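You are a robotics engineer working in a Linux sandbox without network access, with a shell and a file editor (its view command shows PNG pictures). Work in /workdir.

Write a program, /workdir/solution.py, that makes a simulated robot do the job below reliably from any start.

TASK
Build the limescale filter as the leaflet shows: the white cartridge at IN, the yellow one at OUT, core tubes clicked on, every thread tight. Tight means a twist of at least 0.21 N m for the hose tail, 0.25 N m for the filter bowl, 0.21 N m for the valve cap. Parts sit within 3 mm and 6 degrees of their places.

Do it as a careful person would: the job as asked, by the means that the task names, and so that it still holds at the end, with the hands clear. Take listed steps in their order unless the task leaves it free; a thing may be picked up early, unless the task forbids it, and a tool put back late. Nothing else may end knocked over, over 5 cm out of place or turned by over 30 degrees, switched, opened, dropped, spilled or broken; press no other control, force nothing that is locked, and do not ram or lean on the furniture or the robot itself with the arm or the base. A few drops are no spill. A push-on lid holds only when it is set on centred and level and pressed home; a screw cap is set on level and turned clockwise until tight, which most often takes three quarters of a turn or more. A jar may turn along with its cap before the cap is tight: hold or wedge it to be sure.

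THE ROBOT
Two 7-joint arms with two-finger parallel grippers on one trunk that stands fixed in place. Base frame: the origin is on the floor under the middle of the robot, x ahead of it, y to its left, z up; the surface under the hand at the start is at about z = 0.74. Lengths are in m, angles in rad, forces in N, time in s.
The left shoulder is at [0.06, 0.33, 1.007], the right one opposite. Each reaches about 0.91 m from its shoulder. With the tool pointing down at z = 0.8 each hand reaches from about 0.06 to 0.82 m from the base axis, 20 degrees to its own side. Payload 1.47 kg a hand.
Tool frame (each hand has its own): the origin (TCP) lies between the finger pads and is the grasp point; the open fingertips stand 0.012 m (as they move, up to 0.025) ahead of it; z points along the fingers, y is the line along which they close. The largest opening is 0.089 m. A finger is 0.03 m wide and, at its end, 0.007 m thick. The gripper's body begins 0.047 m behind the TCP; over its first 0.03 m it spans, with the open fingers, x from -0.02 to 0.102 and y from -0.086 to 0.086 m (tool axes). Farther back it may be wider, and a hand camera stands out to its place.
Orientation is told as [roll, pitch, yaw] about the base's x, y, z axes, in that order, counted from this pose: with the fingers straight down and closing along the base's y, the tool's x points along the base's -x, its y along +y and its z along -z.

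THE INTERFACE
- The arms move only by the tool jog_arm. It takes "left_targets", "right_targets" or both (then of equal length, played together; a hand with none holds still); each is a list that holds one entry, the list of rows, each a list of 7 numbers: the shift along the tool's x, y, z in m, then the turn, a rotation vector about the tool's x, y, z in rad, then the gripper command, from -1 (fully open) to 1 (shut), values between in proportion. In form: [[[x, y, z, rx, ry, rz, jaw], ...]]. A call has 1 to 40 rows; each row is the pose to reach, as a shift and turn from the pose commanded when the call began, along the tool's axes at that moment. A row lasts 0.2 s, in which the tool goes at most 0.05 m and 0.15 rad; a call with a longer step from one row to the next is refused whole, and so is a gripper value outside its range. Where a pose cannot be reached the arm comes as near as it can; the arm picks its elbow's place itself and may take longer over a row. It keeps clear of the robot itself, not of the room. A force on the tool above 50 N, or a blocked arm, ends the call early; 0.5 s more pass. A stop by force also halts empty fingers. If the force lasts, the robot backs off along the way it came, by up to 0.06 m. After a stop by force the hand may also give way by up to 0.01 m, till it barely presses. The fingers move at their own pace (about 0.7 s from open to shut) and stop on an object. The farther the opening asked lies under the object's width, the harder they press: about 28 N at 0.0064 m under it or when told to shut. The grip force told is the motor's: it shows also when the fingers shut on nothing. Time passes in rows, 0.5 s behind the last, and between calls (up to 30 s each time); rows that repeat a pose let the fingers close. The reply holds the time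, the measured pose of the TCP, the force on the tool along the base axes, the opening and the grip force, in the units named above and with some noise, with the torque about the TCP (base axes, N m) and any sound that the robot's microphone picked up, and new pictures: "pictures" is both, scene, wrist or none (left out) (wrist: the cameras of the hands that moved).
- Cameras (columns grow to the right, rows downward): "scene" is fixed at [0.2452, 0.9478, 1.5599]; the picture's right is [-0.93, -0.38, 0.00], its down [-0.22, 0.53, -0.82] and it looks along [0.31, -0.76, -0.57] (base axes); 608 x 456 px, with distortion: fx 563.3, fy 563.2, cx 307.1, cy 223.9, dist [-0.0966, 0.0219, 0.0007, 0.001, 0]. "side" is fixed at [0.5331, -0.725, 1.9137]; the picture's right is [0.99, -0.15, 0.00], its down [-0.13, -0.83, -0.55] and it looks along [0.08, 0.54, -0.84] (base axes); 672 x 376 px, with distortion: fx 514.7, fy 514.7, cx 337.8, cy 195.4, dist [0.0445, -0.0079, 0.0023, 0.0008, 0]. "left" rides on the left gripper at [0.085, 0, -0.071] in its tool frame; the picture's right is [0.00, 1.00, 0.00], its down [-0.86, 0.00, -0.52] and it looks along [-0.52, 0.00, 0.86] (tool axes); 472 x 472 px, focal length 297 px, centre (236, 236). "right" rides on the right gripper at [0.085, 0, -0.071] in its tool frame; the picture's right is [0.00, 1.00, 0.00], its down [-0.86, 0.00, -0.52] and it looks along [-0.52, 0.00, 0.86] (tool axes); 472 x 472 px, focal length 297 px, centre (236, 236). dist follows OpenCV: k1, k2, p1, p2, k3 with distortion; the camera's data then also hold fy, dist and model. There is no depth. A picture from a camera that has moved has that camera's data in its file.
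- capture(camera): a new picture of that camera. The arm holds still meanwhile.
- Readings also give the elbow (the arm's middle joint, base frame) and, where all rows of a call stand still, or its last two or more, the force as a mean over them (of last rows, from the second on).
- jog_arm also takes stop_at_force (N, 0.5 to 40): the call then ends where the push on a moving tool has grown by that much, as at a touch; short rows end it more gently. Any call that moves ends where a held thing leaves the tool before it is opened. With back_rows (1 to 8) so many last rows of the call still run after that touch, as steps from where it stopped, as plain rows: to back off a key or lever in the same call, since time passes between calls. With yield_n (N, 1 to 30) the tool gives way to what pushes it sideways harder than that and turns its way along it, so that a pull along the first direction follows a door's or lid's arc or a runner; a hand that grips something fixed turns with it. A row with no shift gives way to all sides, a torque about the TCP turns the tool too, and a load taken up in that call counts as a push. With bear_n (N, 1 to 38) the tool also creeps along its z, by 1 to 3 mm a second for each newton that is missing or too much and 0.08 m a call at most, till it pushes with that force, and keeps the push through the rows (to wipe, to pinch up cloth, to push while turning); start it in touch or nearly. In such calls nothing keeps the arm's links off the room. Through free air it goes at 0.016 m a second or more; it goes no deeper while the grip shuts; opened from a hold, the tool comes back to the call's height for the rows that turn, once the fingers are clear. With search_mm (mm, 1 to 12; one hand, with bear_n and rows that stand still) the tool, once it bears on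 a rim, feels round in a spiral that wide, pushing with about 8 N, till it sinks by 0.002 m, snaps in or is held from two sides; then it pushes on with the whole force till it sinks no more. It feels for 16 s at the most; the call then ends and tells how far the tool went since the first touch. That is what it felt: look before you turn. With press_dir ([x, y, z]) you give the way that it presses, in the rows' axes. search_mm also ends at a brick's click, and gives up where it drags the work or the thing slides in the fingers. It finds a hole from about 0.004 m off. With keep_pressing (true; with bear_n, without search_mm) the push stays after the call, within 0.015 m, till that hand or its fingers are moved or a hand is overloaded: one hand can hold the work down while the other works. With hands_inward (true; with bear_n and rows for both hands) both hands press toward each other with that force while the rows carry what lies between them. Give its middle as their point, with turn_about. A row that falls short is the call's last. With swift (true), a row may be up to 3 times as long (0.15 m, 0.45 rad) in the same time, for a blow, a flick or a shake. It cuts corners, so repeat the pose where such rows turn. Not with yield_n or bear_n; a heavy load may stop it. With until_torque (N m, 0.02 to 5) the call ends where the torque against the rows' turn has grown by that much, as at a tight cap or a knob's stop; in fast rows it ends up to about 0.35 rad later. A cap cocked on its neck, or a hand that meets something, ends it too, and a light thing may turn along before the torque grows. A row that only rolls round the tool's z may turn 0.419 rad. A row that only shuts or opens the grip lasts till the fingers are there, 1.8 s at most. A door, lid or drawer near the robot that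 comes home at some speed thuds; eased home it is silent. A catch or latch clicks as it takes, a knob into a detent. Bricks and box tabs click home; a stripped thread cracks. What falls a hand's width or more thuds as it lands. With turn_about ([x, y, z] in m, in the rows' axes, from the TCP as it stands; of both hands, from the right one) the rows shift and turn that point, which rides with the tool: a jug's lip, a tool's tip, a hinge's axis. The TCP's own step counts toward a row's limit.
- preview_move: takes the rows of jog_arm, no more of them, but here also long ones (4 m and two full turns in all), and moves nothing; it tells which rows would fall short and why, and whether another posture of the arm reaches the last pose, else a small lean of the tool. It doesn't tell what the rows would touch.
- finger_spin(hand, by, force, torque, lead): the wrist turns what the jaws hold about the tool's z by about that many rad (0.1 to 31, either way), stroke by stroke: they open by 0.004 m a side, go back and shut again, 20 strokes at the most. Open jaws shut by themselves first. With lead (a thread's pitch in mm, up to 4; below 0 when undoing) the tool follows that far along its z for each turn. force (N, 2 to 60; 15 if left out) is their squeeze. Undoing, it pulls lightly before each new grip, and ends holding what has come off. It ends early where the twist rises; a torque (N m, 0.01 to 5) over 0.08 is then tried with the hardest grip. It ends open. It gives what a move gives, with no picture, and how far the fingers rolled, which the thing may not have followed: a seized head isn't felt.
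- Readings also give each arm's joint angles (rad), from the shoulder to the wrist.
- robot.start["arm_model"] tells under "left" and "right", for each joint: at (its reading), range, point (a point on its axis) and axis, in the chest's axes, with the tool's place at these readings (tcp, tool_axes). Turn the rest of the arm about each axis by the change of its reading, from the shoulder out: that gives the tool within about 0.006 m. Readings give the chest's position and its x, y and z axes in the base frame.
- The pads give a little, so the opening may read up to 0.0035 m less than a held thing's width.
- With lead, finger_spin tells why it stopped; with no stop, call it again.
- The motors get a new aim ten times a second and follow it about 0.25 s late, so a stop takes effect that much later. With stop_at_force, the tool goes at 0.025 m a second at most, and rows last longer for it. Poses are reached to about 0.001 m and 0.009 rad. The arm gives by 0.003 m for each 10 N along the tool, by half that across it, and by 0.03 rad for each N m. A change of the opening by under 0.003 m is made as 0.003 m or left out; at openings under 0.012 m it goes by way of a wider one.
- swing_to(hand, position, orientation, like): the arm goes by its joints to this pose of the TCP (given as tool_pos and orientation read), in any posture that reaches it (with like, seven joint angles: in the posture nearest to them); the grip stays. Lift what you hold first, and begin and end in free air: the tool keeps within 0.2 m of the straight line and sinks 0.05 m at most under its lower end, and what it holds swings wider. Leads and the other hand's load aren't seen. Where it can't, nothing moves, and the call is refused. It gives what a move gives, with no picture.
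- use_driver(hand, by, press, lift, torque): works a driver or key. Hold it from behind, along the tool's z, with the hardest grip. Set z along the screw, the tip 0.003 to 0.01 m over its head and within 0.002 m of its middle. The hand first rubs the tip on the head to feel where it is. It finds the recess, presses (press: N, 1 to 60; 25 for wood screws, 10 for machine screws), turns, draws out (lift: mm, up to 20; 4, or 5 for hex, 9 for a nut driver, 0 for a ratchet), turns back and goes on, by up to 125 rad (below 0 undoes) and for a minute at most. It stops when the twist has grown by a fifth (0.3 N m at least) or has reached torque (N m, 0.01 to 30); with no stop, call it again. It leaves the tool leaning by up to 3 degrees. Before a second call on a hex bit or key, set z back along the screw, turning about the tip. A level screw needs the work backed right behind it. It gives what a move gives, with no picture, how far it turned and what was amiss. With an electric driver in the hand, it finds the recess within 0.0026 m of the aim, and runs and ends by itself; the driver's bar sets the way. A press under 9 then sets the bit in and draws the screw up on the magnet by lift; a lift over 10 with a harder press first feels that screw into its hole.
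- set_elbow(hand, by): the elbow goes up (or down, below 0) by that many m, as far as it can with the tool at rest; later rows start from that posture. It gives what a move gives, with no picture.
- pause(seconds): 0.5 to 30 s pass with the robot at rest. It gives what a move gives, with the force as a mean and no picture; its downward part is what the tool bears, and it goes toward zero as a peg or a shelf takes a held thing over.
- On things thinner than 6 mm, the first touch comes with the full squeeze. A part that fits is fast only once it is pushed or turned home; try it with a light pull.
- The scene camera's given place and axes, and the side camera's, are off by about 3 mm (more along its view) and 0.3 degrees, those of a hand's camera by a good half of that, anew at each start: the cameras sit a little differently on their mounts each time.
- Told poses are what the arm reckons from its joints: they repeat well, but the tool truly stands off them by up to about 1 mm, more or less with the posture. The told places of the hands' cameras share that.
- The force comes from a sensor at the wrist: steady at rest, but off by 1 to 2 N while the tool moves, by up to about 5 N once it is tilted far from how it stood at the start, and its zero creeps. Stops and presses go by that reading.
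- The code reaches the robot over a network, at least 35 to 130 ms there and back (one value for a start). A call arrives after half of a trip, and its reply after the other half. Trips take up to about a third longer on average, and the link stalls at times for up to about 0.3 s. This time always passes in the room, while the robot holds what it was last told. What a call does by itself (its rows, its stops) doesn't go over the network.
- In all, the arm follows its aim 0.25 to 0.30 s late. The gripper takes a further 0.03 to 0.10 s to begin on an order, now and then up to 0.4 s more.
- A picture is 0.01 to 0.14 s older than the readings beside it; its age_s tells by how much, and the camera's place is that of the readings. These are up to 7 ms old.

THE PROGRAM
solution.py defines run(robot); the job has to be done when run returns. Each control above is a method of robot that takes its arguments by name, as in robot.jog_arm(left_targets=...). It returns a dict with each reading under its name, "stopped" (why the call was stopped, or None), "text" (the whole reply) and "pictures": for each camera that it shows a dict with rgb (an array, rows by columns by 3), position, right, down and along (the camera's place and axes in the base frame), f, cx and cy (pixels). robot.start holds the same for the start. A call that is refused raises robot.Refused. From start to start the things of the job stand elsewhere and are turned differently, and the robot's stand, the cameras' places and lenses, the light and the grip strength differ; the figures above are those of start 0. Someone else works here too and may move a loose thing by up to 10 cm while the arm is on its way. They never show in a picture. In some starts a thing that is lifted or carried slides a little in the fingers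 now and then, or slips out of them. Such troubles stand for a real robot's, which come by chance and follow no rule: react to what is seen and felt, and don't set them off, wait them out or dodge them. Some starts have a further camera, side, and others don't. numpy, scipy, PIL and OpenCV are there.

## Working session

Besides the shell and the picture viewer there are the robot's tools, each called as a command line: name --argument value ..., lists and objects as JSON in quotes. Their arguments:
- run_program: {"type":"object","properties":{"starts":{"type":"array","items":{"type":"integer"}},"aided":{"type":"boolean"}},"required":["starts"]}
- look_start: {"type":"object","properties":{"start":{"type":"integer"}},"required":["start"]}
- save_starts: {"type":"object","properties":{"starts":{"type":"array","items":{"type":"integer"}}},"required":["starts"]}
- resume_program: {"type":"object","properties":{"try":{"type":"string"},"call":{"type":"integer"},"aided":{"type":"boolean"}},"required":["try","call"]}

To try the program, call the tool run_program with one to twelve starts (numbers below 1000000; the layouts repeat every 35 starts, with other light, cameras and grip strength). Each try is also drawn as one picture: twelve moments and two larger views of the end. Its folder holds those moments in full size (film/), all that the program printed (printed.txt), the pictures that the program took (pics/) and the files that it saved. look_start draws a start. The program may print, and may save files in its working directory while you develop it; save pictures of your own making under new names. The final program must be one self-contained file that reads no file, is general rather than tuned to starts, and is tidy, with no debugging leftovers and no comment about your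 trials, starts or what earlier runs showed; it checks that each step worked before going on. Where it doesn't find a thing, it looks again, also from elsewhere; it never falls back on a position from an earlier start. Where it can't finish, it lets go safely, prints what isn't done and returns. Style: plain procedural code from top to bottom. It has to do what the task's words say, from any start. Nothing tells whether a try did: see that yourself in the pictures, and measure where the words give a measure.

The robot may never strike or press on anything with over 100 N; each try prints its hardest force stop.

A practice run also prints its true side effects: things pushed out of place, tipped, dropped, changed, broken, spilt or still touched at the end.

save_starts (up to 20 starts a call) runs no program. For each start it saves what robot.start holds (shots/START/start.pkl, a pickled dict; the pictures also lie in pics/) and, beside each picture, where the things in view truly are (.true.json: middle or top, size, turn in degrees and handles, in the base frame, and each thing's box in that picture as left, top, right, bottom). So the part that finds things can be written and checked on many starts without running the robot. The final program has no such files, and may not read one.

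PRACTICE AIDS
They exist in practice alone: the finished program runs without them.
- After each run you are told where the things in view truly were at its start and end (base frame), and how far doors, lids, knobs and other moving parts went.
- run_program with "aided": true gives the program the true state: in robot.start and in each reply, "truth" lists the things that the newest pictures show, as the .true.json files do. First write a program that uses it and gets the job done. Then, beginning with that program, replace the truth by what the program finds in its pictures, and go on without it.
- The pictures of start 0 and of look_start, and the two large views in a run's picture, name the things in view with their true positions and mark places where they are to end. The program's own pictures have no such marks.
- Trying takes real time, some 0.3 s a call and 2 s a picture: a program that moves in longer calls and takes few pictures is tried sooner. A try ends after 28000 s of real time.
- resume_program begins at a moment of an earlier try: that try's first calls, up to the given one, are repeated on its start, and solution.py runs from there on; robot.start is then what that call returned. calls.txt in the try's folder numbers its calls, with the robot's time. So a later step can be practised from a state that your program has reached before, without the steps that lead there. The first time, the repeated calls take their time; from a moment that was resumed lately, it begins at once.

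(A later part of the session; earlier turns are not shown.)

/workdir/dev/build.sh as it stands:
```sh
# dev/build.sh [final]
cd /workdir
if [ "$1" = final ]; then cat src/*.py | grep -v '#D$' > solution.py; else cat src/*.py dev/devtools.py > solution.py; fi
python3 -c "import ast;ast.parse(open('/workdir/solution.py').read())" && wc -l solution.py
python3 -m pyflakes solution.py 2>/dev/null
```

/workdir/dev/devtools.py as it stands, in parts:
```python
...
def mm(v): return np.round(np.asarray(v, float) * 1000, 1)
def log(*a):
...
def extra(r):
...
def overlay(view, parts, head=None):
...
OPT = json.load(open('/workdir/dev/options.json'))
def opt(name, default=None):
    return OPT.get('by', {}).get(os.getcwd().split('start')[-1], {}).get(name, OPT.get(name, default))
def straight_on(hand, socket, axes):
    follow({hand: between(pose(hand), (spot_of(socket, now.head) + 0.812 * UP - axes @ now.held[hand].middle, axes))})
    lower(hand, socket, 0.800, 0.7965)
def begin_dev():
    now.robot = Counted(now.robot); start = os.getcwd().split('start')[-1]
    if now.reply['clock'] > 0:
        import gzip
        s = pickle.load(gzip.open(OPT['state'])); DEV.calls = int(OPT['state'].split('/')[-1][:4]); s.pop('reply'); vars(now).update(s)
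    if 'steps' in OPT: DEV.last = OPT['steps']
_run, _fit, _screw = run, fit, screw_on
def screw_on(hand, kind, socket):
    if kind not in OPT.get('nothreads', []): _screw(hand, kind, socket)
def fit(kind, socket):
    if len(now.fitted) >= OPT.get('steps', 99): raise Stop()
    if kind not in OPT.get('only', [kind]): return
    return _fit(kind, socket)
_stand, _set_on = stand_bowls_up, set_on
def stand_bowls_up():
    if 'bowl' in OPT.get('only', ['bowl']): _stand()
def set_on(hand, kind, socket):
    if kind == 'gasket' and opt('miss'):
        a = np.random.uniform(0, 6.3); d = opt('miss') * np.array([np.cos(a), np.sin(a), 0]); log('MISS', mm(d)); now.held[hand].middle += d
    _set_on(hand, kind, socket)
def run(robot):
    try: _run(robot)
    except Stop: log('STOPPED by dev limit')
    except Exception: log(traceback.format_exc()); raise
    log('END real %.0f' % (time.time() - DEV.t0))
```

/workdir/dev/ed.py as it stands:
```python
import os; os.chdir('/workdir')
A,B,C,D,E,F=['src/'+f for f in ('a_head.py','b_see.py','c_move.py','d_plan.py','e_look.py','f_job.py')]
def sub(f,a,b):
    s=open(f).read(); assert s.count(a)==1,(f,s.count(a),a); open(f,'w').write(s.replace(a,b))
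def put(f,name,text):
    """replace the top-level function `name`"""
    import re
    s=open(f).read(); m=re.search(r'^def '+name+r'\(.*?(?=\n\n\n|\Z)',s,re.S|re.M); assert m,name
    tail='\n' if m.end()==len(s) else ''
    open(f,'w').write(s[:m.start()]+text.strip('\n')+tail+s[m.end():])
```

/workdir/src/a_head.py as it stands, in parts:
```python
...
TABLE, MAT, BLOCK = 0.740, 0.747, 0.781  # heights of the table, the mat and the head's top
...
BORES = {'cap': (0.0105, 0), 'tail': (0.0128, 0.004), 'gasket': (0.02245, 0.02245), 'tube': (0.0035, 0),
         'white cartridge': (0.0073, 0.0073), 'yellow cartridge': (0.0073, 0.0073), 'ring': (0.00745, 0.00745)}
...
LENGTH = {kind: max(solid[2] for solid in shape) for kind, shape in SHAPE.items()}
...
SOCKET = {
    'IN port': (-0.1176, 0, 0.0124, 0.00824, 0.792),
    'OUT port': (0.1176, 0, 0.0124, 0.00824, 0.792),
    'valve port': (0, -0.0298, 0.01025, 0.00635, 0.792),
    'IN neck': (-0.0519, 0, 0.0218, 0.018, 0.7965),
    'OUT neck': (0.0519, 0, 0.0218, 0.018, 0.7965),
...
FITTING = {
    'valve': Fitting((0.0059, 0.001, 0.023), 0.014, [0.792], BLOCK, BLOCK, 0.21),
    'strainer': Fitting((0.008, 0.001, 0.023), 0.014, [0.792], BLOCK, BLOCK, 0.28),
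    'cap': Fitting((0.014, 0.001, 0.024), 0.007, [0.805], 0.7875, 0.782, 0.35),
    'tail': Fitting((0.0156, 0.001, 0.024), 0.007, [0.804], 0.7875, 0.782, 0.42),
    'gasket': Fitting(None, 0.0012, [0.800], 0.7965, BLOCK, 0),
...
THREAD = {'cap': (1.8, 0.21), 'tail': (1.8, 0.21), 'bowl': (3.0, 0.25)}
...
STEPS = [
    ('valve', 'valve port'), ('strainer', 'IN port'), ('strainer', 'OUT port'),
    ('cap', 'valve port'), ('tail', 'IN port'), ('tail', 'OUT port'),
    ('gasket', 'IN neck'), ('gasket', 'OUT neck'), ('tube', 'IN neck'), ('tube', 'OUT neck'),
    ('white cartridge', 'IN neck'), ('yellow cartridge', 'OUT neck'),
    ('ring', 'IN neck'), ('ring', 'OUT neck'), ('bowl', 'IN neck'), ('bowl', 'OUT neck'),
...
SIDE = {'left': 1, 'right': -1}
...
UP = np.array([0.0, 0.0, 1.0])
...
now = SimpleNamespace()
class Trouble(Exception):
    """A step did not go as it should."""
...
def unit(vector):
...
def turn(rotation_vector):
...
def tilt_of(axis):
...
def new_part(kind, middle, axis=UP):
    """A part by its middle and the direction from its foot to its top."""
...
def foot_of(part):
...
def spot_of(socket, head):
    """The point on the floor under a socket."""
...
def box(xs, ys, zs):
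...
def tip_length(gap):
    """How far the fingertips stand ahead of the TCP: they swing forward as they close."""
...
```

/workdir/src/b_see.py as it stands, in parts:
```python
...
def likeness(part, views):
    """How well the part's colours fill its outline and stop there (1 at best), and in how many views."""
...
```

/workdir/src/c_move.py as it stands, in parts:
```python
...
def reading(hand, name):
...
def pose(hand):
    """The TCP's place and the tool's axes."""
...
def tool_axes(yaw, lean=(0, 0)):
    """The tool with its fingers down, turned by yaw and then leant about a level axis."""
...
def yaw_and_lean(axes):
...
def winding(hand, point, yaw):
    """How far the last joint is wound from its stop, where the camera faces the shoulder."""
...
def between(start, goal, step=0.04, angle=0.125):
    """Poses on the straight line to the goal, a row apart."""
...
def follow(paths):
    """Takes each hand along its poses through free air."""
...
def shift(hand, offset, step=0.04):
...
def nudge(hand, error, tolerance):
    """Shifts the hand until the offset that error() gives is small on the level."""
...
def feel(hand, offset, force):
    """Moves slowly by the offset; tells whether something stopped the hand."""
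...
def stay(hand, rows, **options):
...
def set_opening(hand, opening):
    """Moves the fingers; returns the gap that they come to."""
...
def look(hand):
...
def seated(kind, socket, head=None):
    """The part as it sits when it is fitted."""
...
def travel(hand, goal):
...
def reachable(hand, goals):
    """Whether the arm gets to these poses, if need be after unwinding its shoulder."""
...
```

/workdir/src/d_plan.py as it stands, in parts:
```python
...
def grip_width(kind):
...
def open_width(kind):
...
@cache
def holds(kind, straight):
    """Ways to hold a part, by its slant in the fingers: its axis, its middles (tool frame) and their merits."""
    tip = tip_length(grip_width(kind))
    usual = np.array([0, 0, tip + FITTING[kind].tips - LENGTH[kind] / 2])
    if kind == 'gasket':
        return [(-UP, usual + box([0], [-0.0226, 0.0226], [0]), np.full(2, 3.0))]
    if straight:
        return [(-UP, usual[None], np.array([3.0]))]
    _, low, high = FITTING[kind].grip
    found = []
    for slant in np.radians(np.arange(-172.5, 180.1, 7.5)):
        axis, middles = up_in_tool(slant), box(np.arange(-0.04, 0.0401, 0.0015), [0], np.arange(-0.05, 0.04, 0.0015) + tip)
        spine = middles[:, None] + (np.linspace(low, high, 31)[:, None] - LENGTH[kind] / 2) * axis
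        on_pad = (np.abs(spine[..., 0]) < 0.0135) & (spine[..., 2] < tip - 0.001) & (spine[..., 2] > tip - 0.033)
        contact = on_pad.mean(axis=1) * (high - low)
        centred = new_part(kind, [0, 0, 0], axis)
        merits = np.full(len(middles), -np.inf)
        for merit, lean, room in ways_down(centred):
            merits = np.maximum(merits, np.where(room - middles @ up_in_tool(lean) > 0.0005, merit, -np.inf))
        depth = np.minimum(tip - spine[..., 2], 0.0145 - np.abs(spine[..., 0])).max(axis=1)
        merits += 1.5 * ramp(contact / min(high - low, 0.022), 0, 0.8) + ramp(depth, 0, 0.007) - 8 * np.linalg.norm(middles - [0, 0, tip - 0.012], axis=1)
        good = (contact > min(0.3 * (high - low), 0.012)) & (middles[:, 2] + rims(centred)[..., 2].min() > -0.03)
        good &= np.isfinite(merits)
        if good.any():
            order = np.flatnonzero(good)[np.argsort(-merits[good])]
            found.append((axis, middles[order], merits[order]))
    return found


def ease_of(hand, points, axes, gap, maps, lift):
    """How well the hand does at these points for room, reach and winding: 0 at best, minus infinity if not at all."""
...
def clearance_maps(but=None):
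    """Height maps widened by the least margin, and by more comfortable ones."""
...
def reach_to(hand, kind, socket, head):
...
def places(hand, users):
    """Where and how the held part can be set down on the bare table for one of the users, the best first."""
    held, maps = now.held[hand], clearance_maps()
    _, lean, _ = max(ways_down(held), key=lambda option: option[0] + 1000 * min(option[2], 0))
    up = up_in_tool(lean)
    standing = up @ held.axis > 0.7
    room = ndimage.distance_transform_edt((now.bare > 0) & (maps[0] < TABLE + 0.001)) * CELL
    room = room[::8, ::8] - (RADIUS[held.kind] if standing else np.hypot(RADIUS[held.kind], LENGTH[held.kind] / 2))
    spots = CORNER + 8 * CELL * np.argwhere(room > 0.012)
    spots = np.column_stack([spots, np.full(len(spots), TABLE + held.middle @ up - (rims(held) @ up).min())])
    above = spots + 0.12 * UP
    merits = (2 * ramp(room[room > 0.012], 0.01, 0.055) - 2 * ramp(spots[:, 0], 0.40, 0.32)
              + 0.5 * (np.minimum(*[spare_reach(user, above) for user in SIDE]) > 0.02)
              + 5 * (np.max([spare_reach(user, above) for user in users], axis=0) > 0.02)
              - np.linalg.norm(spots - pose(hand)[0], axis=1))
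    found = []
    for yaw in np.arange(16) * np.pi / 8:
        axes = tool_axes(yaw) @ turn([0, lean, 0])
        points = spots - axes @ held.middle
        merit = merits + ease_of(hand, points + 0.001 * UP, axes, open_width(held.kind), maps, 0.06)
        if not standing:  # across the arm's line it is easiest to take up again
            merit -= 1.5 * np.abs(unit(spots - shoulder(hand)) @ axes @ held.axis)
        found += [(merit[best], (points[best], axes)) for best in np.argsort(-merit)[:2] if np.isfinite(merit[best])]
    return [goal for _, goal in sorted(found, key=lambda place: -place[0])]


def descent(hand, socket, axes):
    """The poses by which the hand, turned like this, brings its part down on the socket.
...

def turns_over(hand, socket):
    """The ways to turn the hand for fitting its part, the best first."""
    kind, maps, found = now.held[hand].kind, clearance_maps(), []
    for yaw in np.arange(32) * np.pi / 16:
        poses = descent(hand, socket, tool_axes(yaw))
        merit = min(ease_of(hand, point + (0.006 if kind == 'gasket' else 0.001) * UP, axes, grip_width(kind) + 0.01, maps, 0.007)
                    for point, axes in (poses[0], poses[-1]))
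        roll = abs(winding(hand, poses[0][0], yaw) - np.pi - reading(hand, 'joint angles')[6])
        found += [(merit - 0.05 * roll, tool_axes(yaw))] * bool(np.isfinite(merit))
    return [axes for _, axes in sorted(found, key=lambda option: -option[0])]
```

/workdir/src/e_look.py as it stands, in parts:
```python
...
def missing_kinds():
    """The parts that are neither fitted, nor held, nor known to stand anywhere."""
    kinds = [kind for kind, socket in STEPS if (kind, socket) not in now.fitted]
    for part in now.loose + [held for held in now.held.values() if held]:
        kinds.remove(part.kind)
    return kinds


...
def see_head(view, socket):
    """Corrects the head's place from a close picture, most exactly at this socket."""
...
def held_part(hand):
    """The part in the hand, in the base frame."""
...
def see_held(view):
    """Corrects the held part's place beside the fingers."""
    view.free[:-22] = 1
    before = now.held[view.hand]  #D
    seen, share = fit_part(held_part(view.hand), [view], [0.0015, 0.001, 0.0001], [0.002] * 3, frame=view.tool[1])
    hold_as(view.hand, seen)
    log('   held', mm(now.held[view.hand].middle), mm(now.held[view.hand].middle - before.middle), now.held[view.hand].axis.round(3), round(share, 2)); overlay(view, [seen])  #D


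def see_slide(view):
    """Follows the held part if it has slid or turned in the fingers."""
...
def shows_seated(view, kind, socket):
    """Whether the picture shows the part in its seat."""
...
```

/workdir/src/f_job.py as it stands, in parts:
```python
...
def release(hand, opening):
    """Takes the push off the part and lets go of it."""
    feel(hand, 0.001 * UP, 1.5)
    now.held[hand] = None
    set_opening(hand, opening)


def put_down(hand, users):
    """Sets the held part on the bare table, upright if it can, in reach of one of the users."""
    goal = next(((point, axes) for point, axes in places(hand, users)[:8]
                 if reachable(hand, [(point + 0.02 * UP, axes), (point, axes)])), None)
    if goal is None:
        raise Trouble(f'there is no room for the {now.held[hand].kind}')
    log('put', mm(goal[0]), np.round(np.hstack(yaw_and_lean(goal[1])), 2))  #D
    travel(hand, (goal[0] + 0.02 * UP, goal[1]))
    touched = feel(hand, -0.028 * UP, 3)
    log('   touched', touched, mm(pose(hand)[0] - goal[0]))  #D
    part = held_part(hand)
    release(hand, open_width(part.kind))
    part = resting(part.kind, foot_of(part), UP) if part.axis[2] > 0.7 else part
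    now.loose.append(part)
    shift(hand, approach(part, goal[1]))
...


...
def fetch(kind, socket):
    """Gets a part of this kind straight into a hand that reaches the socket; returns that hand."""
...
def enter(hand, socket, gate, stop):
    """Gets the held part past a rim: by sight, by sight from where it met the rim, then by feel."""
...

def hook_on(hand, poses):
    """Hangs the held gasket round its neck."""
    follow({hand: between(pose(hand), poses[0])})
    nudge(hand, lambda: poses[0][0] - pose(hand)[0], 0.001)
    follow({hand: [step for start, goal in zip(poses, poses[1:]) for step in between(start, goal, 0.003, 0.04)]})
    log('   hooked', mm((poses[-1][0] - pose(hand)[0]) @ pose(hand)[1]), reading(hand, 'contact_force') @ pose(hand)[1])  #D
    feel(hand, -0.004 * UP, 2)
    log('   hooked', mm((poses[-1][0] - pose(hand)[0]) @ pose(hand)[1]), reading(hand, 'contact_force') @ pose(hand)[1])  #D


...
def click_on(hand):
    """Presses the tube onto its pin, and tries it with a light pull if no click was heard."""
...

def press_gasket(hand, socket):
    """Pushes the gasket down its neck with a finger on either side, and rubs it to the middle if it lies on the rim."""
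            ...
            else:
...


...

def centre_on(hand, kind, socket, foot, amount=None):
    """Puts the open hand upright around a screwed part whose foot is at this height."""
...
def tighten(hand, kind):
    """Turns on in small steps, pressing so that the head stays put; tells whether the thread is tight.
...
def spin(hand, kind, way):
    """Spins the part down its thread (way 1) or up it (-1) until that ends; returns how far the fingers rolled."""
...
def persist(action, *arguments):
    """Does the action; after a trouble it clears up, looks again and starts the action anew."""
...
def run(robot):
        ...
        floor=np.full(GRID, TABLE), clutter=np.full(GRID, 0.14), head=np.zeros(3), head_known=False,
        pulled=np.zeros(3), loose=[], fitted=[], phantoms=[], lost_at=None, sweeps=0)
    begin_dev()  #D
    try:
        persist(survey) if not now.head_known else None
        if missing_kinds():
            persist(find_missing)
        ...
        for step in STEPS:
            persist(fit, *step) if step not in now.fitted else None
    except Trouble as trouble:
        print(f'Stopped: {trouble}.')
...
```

```bash
cd /workdir/dev; cat > p3.py <<'E'
from ed import *
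put(D,'descent','''def descent(held, socket, axes):
    """The poses by which a hand, turned like this, brings the part that it holds down on the socket.

    A gasket's free side is dipped behind the neck first and drawn against it; then the held side swings down.
    """
    _, _, radius, _, rim = SOCKET[socket]
    if held.kind != 'gasket':
        point, fitting = seated(held.kind, socket).middle - axes @ held.middle, FITTING[held.kind]
        return [(point + (fitting.gates[0] + 0.012 - fitting.seat) * UP, axes), (point, axes)]
    level = turn(np.cross(axes @ held.axis, UP)) @ axes
    free = unit(level @ (held.middle * [1, 1, 0]) * [1, 1, 0])
    edge, poses = foot_of(held) + BORES['gasket'][0] * free @ level, []
    for tilt, out, depth in (0.22, 0.007, -0.008), (0.22, 0.007, 0.004), (0.22, -0.0025, 0.004), (0.11, -0.0025, 0.004):
        axes = turn(tilt * np.cross(UP, free)) @ level
        poses.append((spot_of(socket, now.head) + (radius + out) * free + (rim - depth) * UP - axes @ edge, axes))
    return poses
''')
put(D,'turns_over','''def hover(hand, held, socket):
    """Takes the hand over the socket, turned so that it can go down there; returns how it is turned."""
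    maps, gap, found = clearance_maps(), grip_width(held.kind) + 0.01, []
    for yaw in np.arange(32) * np.pi / 16:
        first, *_, last = descent(held, socket, tool_axes(yaw))
        merit = min(ease_of(hand, first[0], first[1], gap, maps, 0.007),
                    ease_of(hand, last[0] + (0.006 if held.kind == 'gasket' else 0.001) * UP, last[1], gap, maps, 0))
        roll = abs(winding(hand, first[0], yaw) - np.pi - reading(hand, 'joint angles')[6])
        found += [(merit - 0.05 * roll, yaw)] * bool(np.isfinite(merit))
    for _, yaw in sorted(found, reverse=True)[:8]:
        poses = descent(held, socket, tool_axes(yaw))
        if reachable(hand, poses):
            travel(hand, poses[0])
            return tool_axes(yaw)
    raise Trouble(f'the {hand} hand has no way to the {socket}')
''')
sub(D,"points + 0.001 * UP, axes, open_width(held.kind), maps, 0.06)","points + 0.003 * UP, axes, open_width(held.kind), maps, 0.06)")
put(F,'hook_on','''def hook_on(hand, poses):
    """Hangs the held gasket round its neck."""
    follow({hand: between(pose(hand), poses[0])})
    nudge(hand, lambda: poses[0][0] - pose(hand)[0], 0.001)
    follow({hand: [step for start, goal in zip(poses, poses[1:]) for step in between(start, goal, 0.003, 0.04)]})
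    log('   hooked', mm((poses[-1][0] - pose(hand)[0]) @ pose(hand)[1]), (reading(hand, 'contact_force') @ pose(hand)[1]).round(1))  #D
''')
put(F,'set_on','''def set_on(hand, kind, socket):
    """Carries the held part over the socket, lowers it until it rests there and lets go."""
    fitting, axes = FITTING[kind], hover(hand, now.held[hand], socket)
    view = look(hand)
    see_slide(view)
    if tilt_of(-now.held[hand].axis) > (0.06 if kind != 'gasket' else 0.3):
        raise Trouble(f'the {kind} has turned in the fingers')
    see_head(view, socket)
    if kind == 'gasket':
        hook_on(hand, descent(now.held[hand], socket, axes))
    else:
        for gate, stop in zip(fitting.gates, [gate + 0.0065 for gate in fitting.gates[1:]] + [fitting.stop]):
            if gate != fitting.gates[0]:
                see_head(look(hand), socket)
            enter(hand, socket, gate, stop)
        if kind == 'tube':
            click_on(hand)
        ease_off(hand)
    release(hand, grip_width(kind) + 0.01)
    now.fitted.append((kind, socket))
''')
put(F,'release','''def ease_off(hand):
    """Takes the hand's push off what it holds."""
    feel(hand, 0.001 * UP, 1.5)


def release(hand, opening):
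    now.held[hand] = None
    set_opening(hand, opening)
''')
sub(F,'''    part = held_part(hand)
    release(hand''','''    part = held_part(hand)
    ease_off(hand)
    release(hand''')
sub(F,'''    feel(hand, 0.001 * UP, 1.5)
    feel(hand, min(stop''','''    ease_off(hand)
    feel(hand, min(stop''')
put(F,'press_gasket','''def settle_gasket(hand, socket):
    """Makes sure that the gasket lies flat round its neck.

    If it does not, it is pressed with a finger on either side, and rubbed about if it lies on the rim.
    """
    opening = 2 * SOCKET[socket][2] + 0.0034
    tips, low = tip_length(opening), 0
    yaw, _ = yaw_and_lean(pose(hand)[1])
    for roll in np.array([0, 0, 1.4, 0.7]) * -SIDE[hand] * np.sign(reading(hand, 'joint angles')[6]):
        shift(hand, (0.822 + tips - pose(hand)[0][2]) * UP)
        now.opening[hand] = opening
        follow({hand: between(pose(hand), (spot_of(socket, now.head) + (0.818 + tips) * UP, tool_axes(yaw + roll)))})
        view = look(hand)
        see_head(view, socket)
        if low == 3 or shows_seated(view, 'gasket', socket):
            return
        nudge(hand, lambda: spot_of(socket, now.head) + (0.818 + tips) * UP - pose(hand)[0], 0.0006)
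        feel(hand, -0.037 * UP, 4)
        log('   gasket tips', mm(pose(hand)[0][2] - tips), reading(hand, 'finger_gap'), now.reply['stopped'] is not None)  #D
        low += pose(hand)[0][2] - tips < BLOCK + LENGTH['gasket'] + 0.0012
        if pose(hand)[0][2] - tips > BLOCK + 0.012:
            stay(hand, 2, bear_n=4, search_mm=3)
            log('   rubbed', mm(pose(hand)[0] - tips * UP - spot_of(socket, now.head)), reading(hand, 'contact_force'), extra(now.reply))  #D
    raise Trouble(f'the gasket does not go down the {socket}')
''')
put(F,'centre_on','''def centre_on(hand, kind, socket, foot, roll=0):
    """Puts the open hand, rolled by that much, upright around a screwed part whose foot is at this height."""
    point = spot_of(socket, now.head) + (foot + FITTING[kind].tips + tip_length(grip_width(kind))) * UP
    yaw = yaw_and_lean(pose(hand)[1])[0]
    follow({hand: between(pose(hand), (point, tool_axes(yaw + roll)), 0.01)})
    nudge(hand, lambda: point - pose(hand)[0], 0.0005)
''')
put(F,'screw_on','''def screw_on(hand, kind, socket):
    """Runs the thread down and tightens it; a part that jams early or never grips is taken off again."""
    fitting, rolled = FITTING[kind], 0.0
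    centre_on(hand, kind, socket, fitting.stop)
    for _ in range(2):
        rolled += spin(hand, kind, 1)
        if not 12 < rolled < 28:
            break
        room = np.pi + SIDE[hand] * reading(hand, 'joint angles')[6]
        centre_on(hand, kind, socket, fitting.seat, max(1.8 - room, 0))
        if tighten(hand, kind):
            return
    centre_on(hand, kind, socket, fitting.stop)
    spin(hand, kind, -1)
    set_opening(hand, 0)
    if feel(hand, 0.012 * UP, 5):
        ease_off(hand)
        release(hand, grip_width(kind) + 0.01)
    else:
        now.held[hand] = straight_hold(kind)
        now.fitted.remove((kind, socket))
    raise Trouble(f'the {kind} at the {socket} does not come tight')
''')
put(F,'fit','''def fit(kind, socket):
    """One step of the leaflet, or what is left of it."""
    if (kind, socket) in now.fitted:
        hand = max(SIDE, key=lambda hand: reach_to(hand, kind, socket, now.head))
        now.opening[hand] = open_width(kind)
        hover(hand, straight_hold(kind), socket)
        see_head(look(hand), socket)
    else:
        hand = fetch(kind, socket)
        set_on(hand, kind, socket)
    if kind == 'gasket':
        return settle_gasket(hand, socket)
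    if kind in THREAD:
        screw_on(hand, kind, socket)
    top = max(FITTING[kind].seat + LENGTH[kind], SOCKET[socket][4])
    shift(hand, (top + 0.04 - pose(hand)[0][2]) * UP)
    view = look(hand)
    see_head(view, socket)
    shows_seated(view, kind, socket)
''')
sub(D,'''@cache
def holds(kind, straight):''','''def straight_hold(kind):
    """The part in the tool frame when it is held upright in the usual way; a gasket is held by its wall."""
    middle = tip_length(grip_width(kind)) + FITTING[kind].tips - LENGTH[kind] / 2
    return new_part(kind, [0, 0.0226 * (kind == 'gasket'), middle], -UP)


@cache
def holds(kind, straight):''')
sub(D,'''    tip = tip_length(grip_width(kind))
    usual = np.array([0, 0, tip + FITTING[kind].tips - LENGTH[kind] / 2])
    if kind == 'gasket':
        return [(-UP, usual + box([0], [-0.0226, 0.0226], [0]), np.full(2, 3.0))]
''','''    tip, usual = tip_length(grip_width(kind)), straight_hold(kind).middle
    if kind == 'gasket':
        return [(-UP, np.array([usual, usual * [1, -1, 1]]), np.full(2, 3.0))]
''')
sub(E,"overlay(view, [seen])  #D\n    return True","overlay(view, [seen])  #D\n    return share + likeness(seen, [view])[0] > (1.27 if kind == 'gasket' else 0.4)")
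sub(F,"            persist(fit, *step) if step not in now.fitted else None\n","            if step in now.done: continue  #D\n            persist(fit, *step)\n            now.done.append(step)\n")
sub(F,"fitted=[], phantoms","fitted=[], done=[], phantoms")
sub(F,"for kind, socket in STEPS if (kind, socket) not in now.fitted]\n    print","for kind, socket in STEPS if (kind, socket) not in now.done]\n    print")
sub(F,"        persist(survey) if not now.head_known else None\n","        if not now.head_known:\n            persist(survey)\n")
s=open('dev/devtools.py').read()
s=s.replace("OPT.get('nothreads', [])","opt('nothreads', [])").replace("OPT.get('only', [kind])","opt('only', [kind])").replace("OPT.get('only', ['bowl'])","opt('only', ['bowl'])")
s=s.replace("if len(now.fitted) >= OPT.get('steps', 99)","if len(now.done) >= opt('steps', 99)").replace("OPT['state']","opt('state')")
a=s.index('def straight_on'); b=s.index('def begin_dev'); s=s[:a]+s[b:]
open('dev/devtools.py','w').write(s)
E
python3 p3.py && cd .. && sh dev/build.sh; grep -n "seated(\*step)\|for step in now.fitted" src/*.py
cat > dev/options.json <<'E'
{"troubles":4,"real":1800,"only":["gasket","tube","white cartridge","yellow cartridge","ring","bowl"],
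 "by":{"56":{"only":["cap","tail"]},"59":{"only":["cap","tail","gasket"]}}}
E
```

```text
1931 solution.py
src/c_move.py:164:    parts = [part for part in now.loose if part is not but] + [seated(*step) for step in now.fitted]
src/e_look.py:41:        hide(views, solids_of(seated(*step, head) for step in now.fitted if step[0] != 'gasket'))
src/e_look.py:59:    known = now.loose + now.phantoms + [seated(*step) for step in now.fitted]
src/e_look.py:119:    parts = now.loose + [seated(*step) for step in now.fitted if step[0] != 'gasket']
```

run_program --starts '[56,59,93,73]'

```text
start 56: the program ran to its end; ended at 458 s after 175 calls; force stops 0; side effects: none; picture: runs/023_start56/film.png
truly, at the start (base frame, m): filter head middle [0.639, 0.112, 0.772], turned 84.0 degrees; mesh strainer middle [0.41, 0.037, 0.751], turned -55.0 degrees; bowl gasket middle [0.64, 0.382, 0.757], turned -90.0 degrees; string cartridge middle [0.67, -0.139, 0.779], turned 122.0 degrees; centring ring middle [0.497, 0.35, 0.753], turned 73.0 degrees; mesh strainer middle [0.428, 0.098, 0.751], turned -144.0 degrees; bowl gasket middle [0.64, -0.218, 0.757], turned -90.0 degrees; crystal cartridge middle [0.602, 0.307, 0.779], turned 7.0 degrees; centring ring middle [0.533, -0.284, 0.751], turned 25.0 degrees; bypass valve middle [0.507, 0.151, 0.759], turned 32.0 degrees; hose tail middle [0.467, 0.001, 0.756], turned -89.0 degrees; core tube middle [0.555, 0.297, 0.784], turned -90.0 degrees; filter bowl middle [0.715, 0.317, 0.786], turned -90.0 degrees; hose tail middle [0.517, -0.068, 0.763], turned -97.0 degrees; core tube middle [0.555, -0.133, 0.784], turned -90.0 degrees; filter bowl middle [0.741, -0.13, 0.774], turned 93.0 degrees
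truly, at the end (base frame, m): filter head middle [0.64, 0.111, 0.772], turned 84.0 degrees; mesh strainer middle [0.41, 0.037, 0.751], turned -55.0 degrees; bowl gasket middle [0.64, 0.382, 0.757], turned -90.0 degrees; string cartridge middle [0.67, -0.139, 0.779], turned 122.0 degrees; centring ring middle [0.497, 0.35, 0.753], turned 73.0 degrees; mesh strainer middle [0.428, 0.098, 0.751], turned -144.0 degrees; bowl gasket middle [0.64, -0.218, 0.757], turned -90.0 degrees; crystal cartridge middle [0.602, 0.307, 0.779], turned 7.0 degrees; centring ring middle [0.533, -0.285, 0.751], turned 24.0 degrees; bypass valve middle [0.507, 0.151, 0.759], turned 32.0 degrees; hose tail middle [0.649, 0.229, 0.806], turned 76.0 degrees; core tube middle [0.555, 0.297, 0.784], turned -90.0 degrees; filter bowl middle [0.715, 0.317, 0.786], turned -90.0 degrees; hose tail middle [0.624, -0.006, 0.806], turned -163.0 degrees; core tube middle [0.555, -0.133, 0.784], turned -90.0 degrees; filter bowl middle [0.743, -0.13, 0.774], turned 22.0 degrees
The filter is built.

start 59: the program ran to its end; ended at 639 s after 292 calls; force stops 0; side effects: none; picture: runs/023_start59/film.png
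truly, at the start (base frame, m): filter head middle [0.736, 0.079, 0.772], turned 90.0 degrees; mesh strainer middle [0.561, 0.147, 0.758], turned -117.0 degrees; bowl gasket middle [0.69, 0.382, 0.757], turned -90.0 degrees; string cartridge middle [0.657, -0.13, 0.779], turned -131.0 degrees; centring ring middle [0.473, 0.372, 0.746], turned -137.0 degrees; mesh strainer middle [0.547, -0.021, 0.758], turned -138.0 degrees; bowl gasket middle [0.69, -0.218, 0.757], turned -90.0 degrees; crystal cartridge middle [0.662, 0.284, 0.779], turned 44.0 degrees; centring ring middle [0.592, -0.256, 0.753], turned 147.0 degrees; bypass valve middle [0.466, 0.161, 0.752], turned -12.0 degrees; hose tail middle [0.562, 0.211, 0.763], turned -177.0 degrees; core tube middle [0.605, 0.297, 0.784], turned -90.0 degrees; filter bowl middle [0.765, 0.317, 0.786], turned -90.0 degrees; hose tail middle [0.59, -0.058, 0.771], turned -90.0 degrees; core tube middle [0.605, -0.133, 0.784], turned -90.0 degrees; filter bowl middle [0.791, -0.164, 0.774], turned -142.0 degrees
truly, at the end (base frame, m): filter head middle [0.695, 0.093, 0.772], turned 89.0 degrees; mesh strainer middle [0.561, 0.147, 0.758], turned -117.0 degrees; bowl gasket middle [0.691, 0.145, 0.783], turned -122.0 degrees; string cartridge middle [0.657, -0.13, 0.779], turned -131.0 degrees; centring ring middle [0.473, 0.372, 0.746], turned -137.0 degrees; mesh strainer middle [0.547, -0.021, 0.758], turned -138.0 degrees; bowl gasket middle [0.691, 0.041, 0.783], turned 93.0 degrees; crystal cartridge middle [0.662, 0.284, 0.779], turned 44.0 degrees; centring ring middle [0.592, -0.256, 0.753], turned 147.0 degrees; bypass valve middle [0.466, 0.161, 0.752], turned -12.0 degrees; hose tail middle [0.692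, 0.211, 0.806], turned 146.0 degrees; core tube middle [0.605, 0.297, 0.784], turned -90.0 degrees; filter bowl middle [0.765, 0.317, 0.786], turned -90.0 degrees; hose tail middle [0.69, -0.025, 0.806], turned -77.0 degrees; core tube middle [0.605, -0.133, 0.784], turned -90.0 degrees; filter bowl middle [0.79, -0.163, 0.774], turned 146.0 degrees
Trouble: the part slipped out of the fingers.
Trouble: the part slipped out of the fingers.
The filter is built.

start 93: the program ran to its end; ended at 765 s after 424 calls; force stops 0; side effects: none; picture: runs/023_start93/film.png
truly, at the start (base frame, m): filter head middle [0.701, 0.132, 0.772], turned -90.0 degrees; mesh strainer middle [0.544, 0.132, 0.758], turned -134.0 degrees; bowl gasket middle [0.69, 0.432, 0.757], turned -90.0 degrees; string cartridge middle [0.755, -0.174, 0.779], turned 113.0 degrees; centring ring middle [0.529, 0.432, 0.751], turned 96.0 degrees; mesh strainer middle [0.461, 0.047, 0.751], turned -34.0 degrees; bowl gasket middle [0.69, -0.168, 0.757], turned -90.0 degrees; crystal cartridge middle [0.68, 0.342, 0.779], turned -90.0 degrees; centring ring middle [0.429, -0.154, 0.746], turned 3.0 degrees; bypass valve middle [0.557, 0.172, 0.759], turned 138.0 degrees; hose tail middle [0.463, 0.171, 0.755], turned -121.0 degrees; core tube middle [0.605, 0.347, 0.784], turned -90.0 degrees; filter bowl middle [0.749, 0.35, 0.774], turned -10.0 degrees; hose tail middle [0.65, -0.096, 0.763], turned 87.0 degrees; core tube middle [0.605, -0.083, 0.784], turned -90.0 degrees; filter bowl middle [0.827, -0.087, 0.772], turned 11.0 degrees
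truly, at the end (base frame, m): filter head middle [0.687, 0.137, 0.772], turned -92.0 degrees; mesh strainer middle [0.544, 0.132, 0.758], turned -134.0 degrees; bowl gasket middle [0.693, 0.189, 0.783], turned -121.0 degrees; string cartridge middle [0.693, 0.188, 0.813], turned 90.0 degrees; centring ring middle [0.693, 0.189, 0.851], turned 75.0 degrees; mesh strainer middle [0.461, 0.047, 0.751], turned -34.0 degrees; bowl gasket middle [0.689, 0.085, 0.783], turned 20.0 degrees; crystal cartridge middle [0.688, 0.085, 0.813], turned -98.0 degrees; centring ring middle [0.688, 0.084, 0.851], turned 56.0 degrees; bypass valve middle [0.557, 0.172, 0.759], turned 138.0 degrees; hose tail middle [0.463, 0.171, 0.755], turned -121.0 degrees; core tube middle [0.693, 0.189, 0.819], turned -109.0 degrees; filter bowl middle [0.693, 0.189, 0.824], turned -87.0 degrees; hose tail middle [0.652, -0.096, 0.763], turned 3.0 degrees; core tube middle [0.689, 0.085, 0.819], turned -64.0 degrees; filter bowl middle [0.689, 0.085, 0.824], turned -56.0 degrees
Trouble: the left hand did not get where it was sent.
Trouble: the left hand did not get where it was sent.

start 73: the program ran to its end; ended at 722 s after 385 calls; force stops 0; side effects: none; picture: runs/023_start73/film.png
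truly, at the start (base frame, m): filter head middle [0.651, -0.018, 0.772], turned -90.0 degrees; mesh strainer middle [0.531, -0.006, 0.758], turned 91.0 degrees; bowl gasket middle [0.64, 0.282, 0.757], turned -90.0 degrees; string cartridge middle [0.612, -0.242, 0.779], turned -178.0 degrees; centring ring middle [0.476, 0.278, 0.751], turned 118.0 degrees; mesh strainer middle [0.541, 0.093, 0.758], turned 4.0 degrees; bowl gasket middle [0.64, -0.318, 0.757], turned -90.0 degrees; crystal cartridge middle [0.634, 0.169, 0.779], turned -113.0 degrees; centring ring middle [0.434, -0.326, 0.746], turned -35.0 degrees; bypass valve middle [0.495, 0.042, 0.759], turned -23.0 degrees; hose tail middle [0.497, 0.081, 0.762], turned -12.0 degrees; core tube middle [0.555, 0.197, 0.784], turned -90.0 degrees; filter bowl middle [0.715, 0.217, 0.786], turned -90.0 degrees; hose tail middle [0.519, -0.132, 0.763], turned 25.0 degrees; core tube middle [0.555, -0.233, 0.784], turned -90.0 degrees; filter bowl middle [0.776, -0.243, 0.771], turned 49.0 degrees
truly, at the end (base frame, m): filter head middle [0.651, -0.017, 0.772], turned -91.0 degrees; mesh strainer middle [0.531, -0.006, 0.758], turned 91.0 degrees; bowl gasket middle [0.655, 0.034, 0.783], turned -159.0 degrees; string cartridge middle [0.656, 0.035, 0.813], turned -143.0 degrees; centring ring middle [0.655, 0.035, 0.851], turned 78.0 degrees; mesh strainer middle [0.541, 0.093, 0.758], turned 4.0 degrees; bowl gasket middle [0.653, -0.07, 0.783], turned -48.0 degrees; crystal cartridge middle [0.654, -0.069, 0.813], turned 137.0 degrees; centring ring middle [0.654, -0.069, 0.851], turned -7.0 degrees; bypass valve middle [0.495, 0.042, 0.759], turned -23.0 degrees; hose tail middle [0.497, 0.08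, 0.762], turned -27.0 degrees; core tube middle [0.655, 0.035, 0.819], turned -114.0 degrees; filter bowl middle [0.655, 0.035, 0.824], turned -134.0 degrees; hose tail middle [0.52, -0.133, 0.763], turned -64.0 degrees; core tube middle [0.654, -0.069, 0.819], turned -67.0 degrees; filter bowl middle [0.654, -0.069, 0.824], turned -91.0 degrees
Trouble: the part slipped out of the fingers.
Trouble: the right hand did not get where it was sent.
```

```bash
cd /workdir; for s in 56 59; do echo == $s; grep -E "=====|spin|tighten|TROUB|NOTE|lower|search|seated|hooked|tips|rubbed|untw|END|slide" runs/023_start$s/log.txt | grep -v "fit tube\|fit white\|fit yell\|fit ring\|fit bowl\|fit valve\|fit strai" | cut -c1-330; done
```

```text
== 56
[0 0s r0] ===== survey
[32 39s r96] ===== stand_bowls_up
[32 39s r96] ===== bring_head_near
[32 39s r96] ===== fit cap valve port
[43 67s r148]    slide [-0.  -0.4 -0.2] [ 0.038 -0.002 -0.999] [1.14 0.91 0.63 0.61 0.62]
[45 70s r159]    lower gate 0.805 [-0.   0.1 -3.9] [1.  1.  0.9] True [0.  0.3 0.1] [-0.02  0.03  0.  ]
[49 135s r313]    spin fingers rolled: 17.104 | strokes: 6 ['stopped', 'text', 'clock', 'chest position', 'chest axes', 'fingers rolled', 'strokes', 'pictures'] z 814.4 0.042 -2.772
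[50 157s r365]    spin fingers rolled: 1.466 | strokes: 3 | stopped: the twist at the wrist rose to the torque asked for ['stopped', 'text', 'clock', 'chest position', 'chest axes', 'fingers rolled', 'strokes', 'pictures'] z 814.5 0.0424 -1.26
[56 164s r387]    tighten zero 0.010 0.27 0.45 [-6.8  2.8 10.5] z 813.9
[60 168s r400]    seated cap [ 0.1 -0.4 -0. ] 0.67 [0.71 1.  ]
[60 168s r400] ===== fit tail IN port
[84 201s r471]    slide [ 0.1  0.4 -0.3] [-0.008  0.006 -1.   ] [0.76 0.72 0.43 0.34 0.32]
[89 207s r483]    lower gate 0.804 [ 0.3  0.4 -3.4] [ 0.  -0.8  0.1] True [-0.2  0.8  0.4] [-0.06 -0.02  0.03]
[93 283s r699]    spin fingers rolled: 18.658 | strokes: 8 | stopped: the twist at the wrist rose to the torque asked for ['stopped', 'text', 'clock', 'chest position', 'chest axes', 'fingers rolled', 'strokes', 'pictures'] z 815.4 0.0484 -1.054
[106 296s r748]    tighten zero 0.010 0.19 0.22 0.23 0.26 0.24 0.28 0.30 0.28 0.44 [-6.3  2.8  9.1] z 813.6
[110 299s r758]    seated tail [ 0.3 -0.7  0.2] 0.64 [0.73 1.  ]
[110 299s r758] ===== fit tail OUT port
[138 341s r828]    slide [ 0.   1.  -0.2] [ 0.012  0.003 -1.   ] [1.08 0.73 0.66 0.51 0.5 ]
[143 347s r842]    lower gate 0.804 [-0.3  0.1 -3.8] [-0.2  0.1 -5.6] True [0.2 0.1 0.3] [-0.01 -0.02  0.01]
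[150 353s r860]    lower gate 0.804 [ 0.1 -0.3 -3. ] [-0.2  0.6 -5.5] True [-0.2  0.1  0. ] [-0.01 -0.04  0.  ]
[155 358s r877]    lower gate 0.804 [-0.   0.2 -3.3] [-0.   0.4 -5.5] True [ 0.1  0.1 -0.2] [-0.01 -0.03  0.01]
[156 358s r908]    NOTE the left tool went since the first touch: [-0.0027, 0.0028, -0.0061] | stopped in row 2 (left hand): it sank and bears again, or is held from two sides; the commanded pose is now the measured one
[156 364s r908]    search the left tool went since the first touch: [-0.0027, 0.0028, -0.0061] | stopped in row 2 (left hand): it sank and bears again, or is held from two sides; the commanded pose is now the measured one [ 2.3 -2.7  0.9]
[162 442s r1134]    spin fingers rolled: 18.291 | strokes: 8 | stopped: the twist at the wrist rose to the torque asked for ['stopped', 'text', 'clock', 'chest position', 'chest axes', 'fingers rolled', 'strokes', 'pictures'] z 814.2 0.0472 -0.661
[169 450s r1160]    tighten zero 0.000 0.25 0.28 0.31 [-8.9 -0.2 10.4] z 813.0
[173 454s r1172]    seated tail [ 0.1 -0.5  0.1] 0.67 [0.59 1.  ]
[173 454s r1172] ===== fit gasket IN neck
[173 454s r1173] ===== fit gasket OUT neck
[175 458s r1180] END real 1180
== 59
[0 0s r0] ===== survey
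[36 45s r111] ===== stand_bowls_up
[36 45s r111] ===== bring_head_near
[47 80s r184] ===== fit cap valve port
[57 92s r202]    slide [ 0.   0.1 -0.7] [-0.01   0.001 -1.   ] [0.63 0.43 0.21 0.21 0.26]
[59 95s r210]    lower gate 0.805 [ 0.   0.1 -3.1] [-0.5 -0.3 -4.8] True [ 1.  -0.4 -0.1] [ 0.06 -0.02  0.  ]
[66 102s r224]    lower gate 0.805 [ 0.3  0.2 -3.6] [-0.2 -0.1  0.7] True [ 2.7 -1.  -7.8] [ 0.1  -0.14  0.01]
[72 168s r381]    spin fingers rolled: 17.977 | strokes: 7 ['stopped', 'text', 'clock', 'chest position', 'chest axes', 'fingers rolled', 'strokes', 'pictures'] z 814.2 0.042 -2.595
[73 189s r439]    spin fingers rolled: 0.524 | strokes: 2 | stopped: the twist at the wrist rose to the torque asked for ['stopped', 'text', 'clock', 'chest position', 'chest axes', 'fingers rolled', 'strokes', 'pictures'] z 813.8 0.042 0.805
[89 206s r498]    tighten zero -0.020 0.16 0.17 0.13 0.17 0.12 0.06 0.06 0.21 0.26 0.23 0.31 0.32 [ 0.2 -1.7  6.8] z 812.3
[93 211s r511]    seated cap [ 0.4  0.3 -0.3] 0.65 [0.7 1. ]
[93 211s r511] ===== fit tail IN port
[108 234s r549]    slide [-0.  -0.3  1.5] [ 0.005 -0.007 -1.   ] [0.99 0.86 0.62 0.55 0.43]
[110 237s r557]    lower gate 0.804 [ 0.   0.2 -3.8] [ 0.3 -0.1 -5.2] True [ 0.8  1.1 -1. ] [0.03 0.02 0.  ]
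[117 244s r577]    lower gate 0.804 [-0.1  0.5 -3.5] [ 0.  -0.3 -5.8] True [ 0.3 -0.4  0.3] [0.04 0.02 0.  ]
[123 250s r595]    lower gate 0.804 [ 0.3  0.  -3.6] [ 0.4  0.4 -0. ] True [ 0.9 -0.1  0.4] [-0.01  0.14 -0.01]
[131 328s r812]    spin fingers rolled: 18.466 | strokes: 8 | stopped: the twist at the wrist rose to the torque asked for ['stopped', 'text', 'clock', 'chest position', 'chest axes', 'fingers rolled', 'strokes', 'pictures'] z 814.4 0.0472 0.335
[139 337s r844]    tighten zero 0.000 0.24 0.27 0.30 0.29 [-5.5 -5.7 10.9] z 813.1
[143 341s r857]    seated tail [ 0.5 -0.1 -0.1] 0.63 [0.73 1.  ]
[143 341s r857] ===== fit tail OUT port
[157 355s r906]    NOTE stopped in row 19 (right hand): the held thing left the tool; the commanded pose is now the measured one
[157 361s r906] TROUBLE the part slipped out of the fingers
[169 379s r942] ===== fit tail OUT port
[201 425s r1038]    slide [0.  0.6 0.1] [ 0.005 -0.003 -1.   ] [0.79 0.51 0.42 0.38 0.29]
[204 430s r1049]    lower gate 0.804 [ 0.2 -0.  -3.8] [0.1 0.5 0.1] True [0.4 0.1 1.3] [-0.05  0.   -0.01]
[208 497s r1252]    spin fingers rolled: 17.279 | strokes: 7 ['stopped', 'text', 'clock', 'chest position', 'chest axes', 'fingers rolled', 'strokes', 'pictures'] z 814.2 0.048 -2.866
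[209 520s r1332]    spin fingers rolled: 1.1 | strokes: 3 | stopped: the twist at the wrist rose to the torque asked for ['stopped', 'text', 'clock', 'chest position', 'chest axes', 'fingers rolled', 'strokes', 'pictures'] z 814.0 0.0472 -1.349
[223 534s r1379]    tighten zero -0.010 0.22 0.25 0.27 0.28 0.29 0.30 [-4.9  0.9  9.6] z 812.7
[227 538s r1392]    seated tail [-0.  -0.5  0.2] 0.62 [0.68 1.  ]
[227 538s r1392] ===== fit gasket IN neck
[239 554s r1440]    NOTE stopped in row 15 (right hand): the held thing left the tool; the commanded pose is now the measured one
[239 558s r1440] TROUBLE the part slipped out of the fingers
[245 571s r1462]    untwist right [ 2.11 -0.3  -2.46  1.61 -0.2   1.3  -2.01] [-0.49  0.24  0.04  1.62 -0.01  1.27 -2.14] 
[251 578s r1477] ===== fit gasket IN neck
[266 602s r1525]    slide [0.2 1.3 1.8] [ 0.02 -0.   -1.  ] [1.16 1.07 0.8  0.49 0.2 ]
[268 607s r1540]    hooked [ 2.  -2.1 -0. ] [-2.8  4.7 -3.3]
[272 611s r1550]    seated gasket [ 0.1  0.5 -0.4] 0.76 [0.67 0.28]
[272 611s r1550] ===== fit gasket OUT neck
[284 626s r1592]    slide [ 0.  -0.2 -0.2] [-0.01  -0.001 -1.   ] [ 1.35  0.98  0.64  0.1  -0.  ]
[286 630s r1604]    hooked [-0.3  2.5  0.8] [-0.  -3.6 -1.3]
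[290 634s r1617]    seated gasket [ 0.  -0.2 -0.3] 0.9 [0.7  0.31]
[292 639s r1625] END real 1625
```

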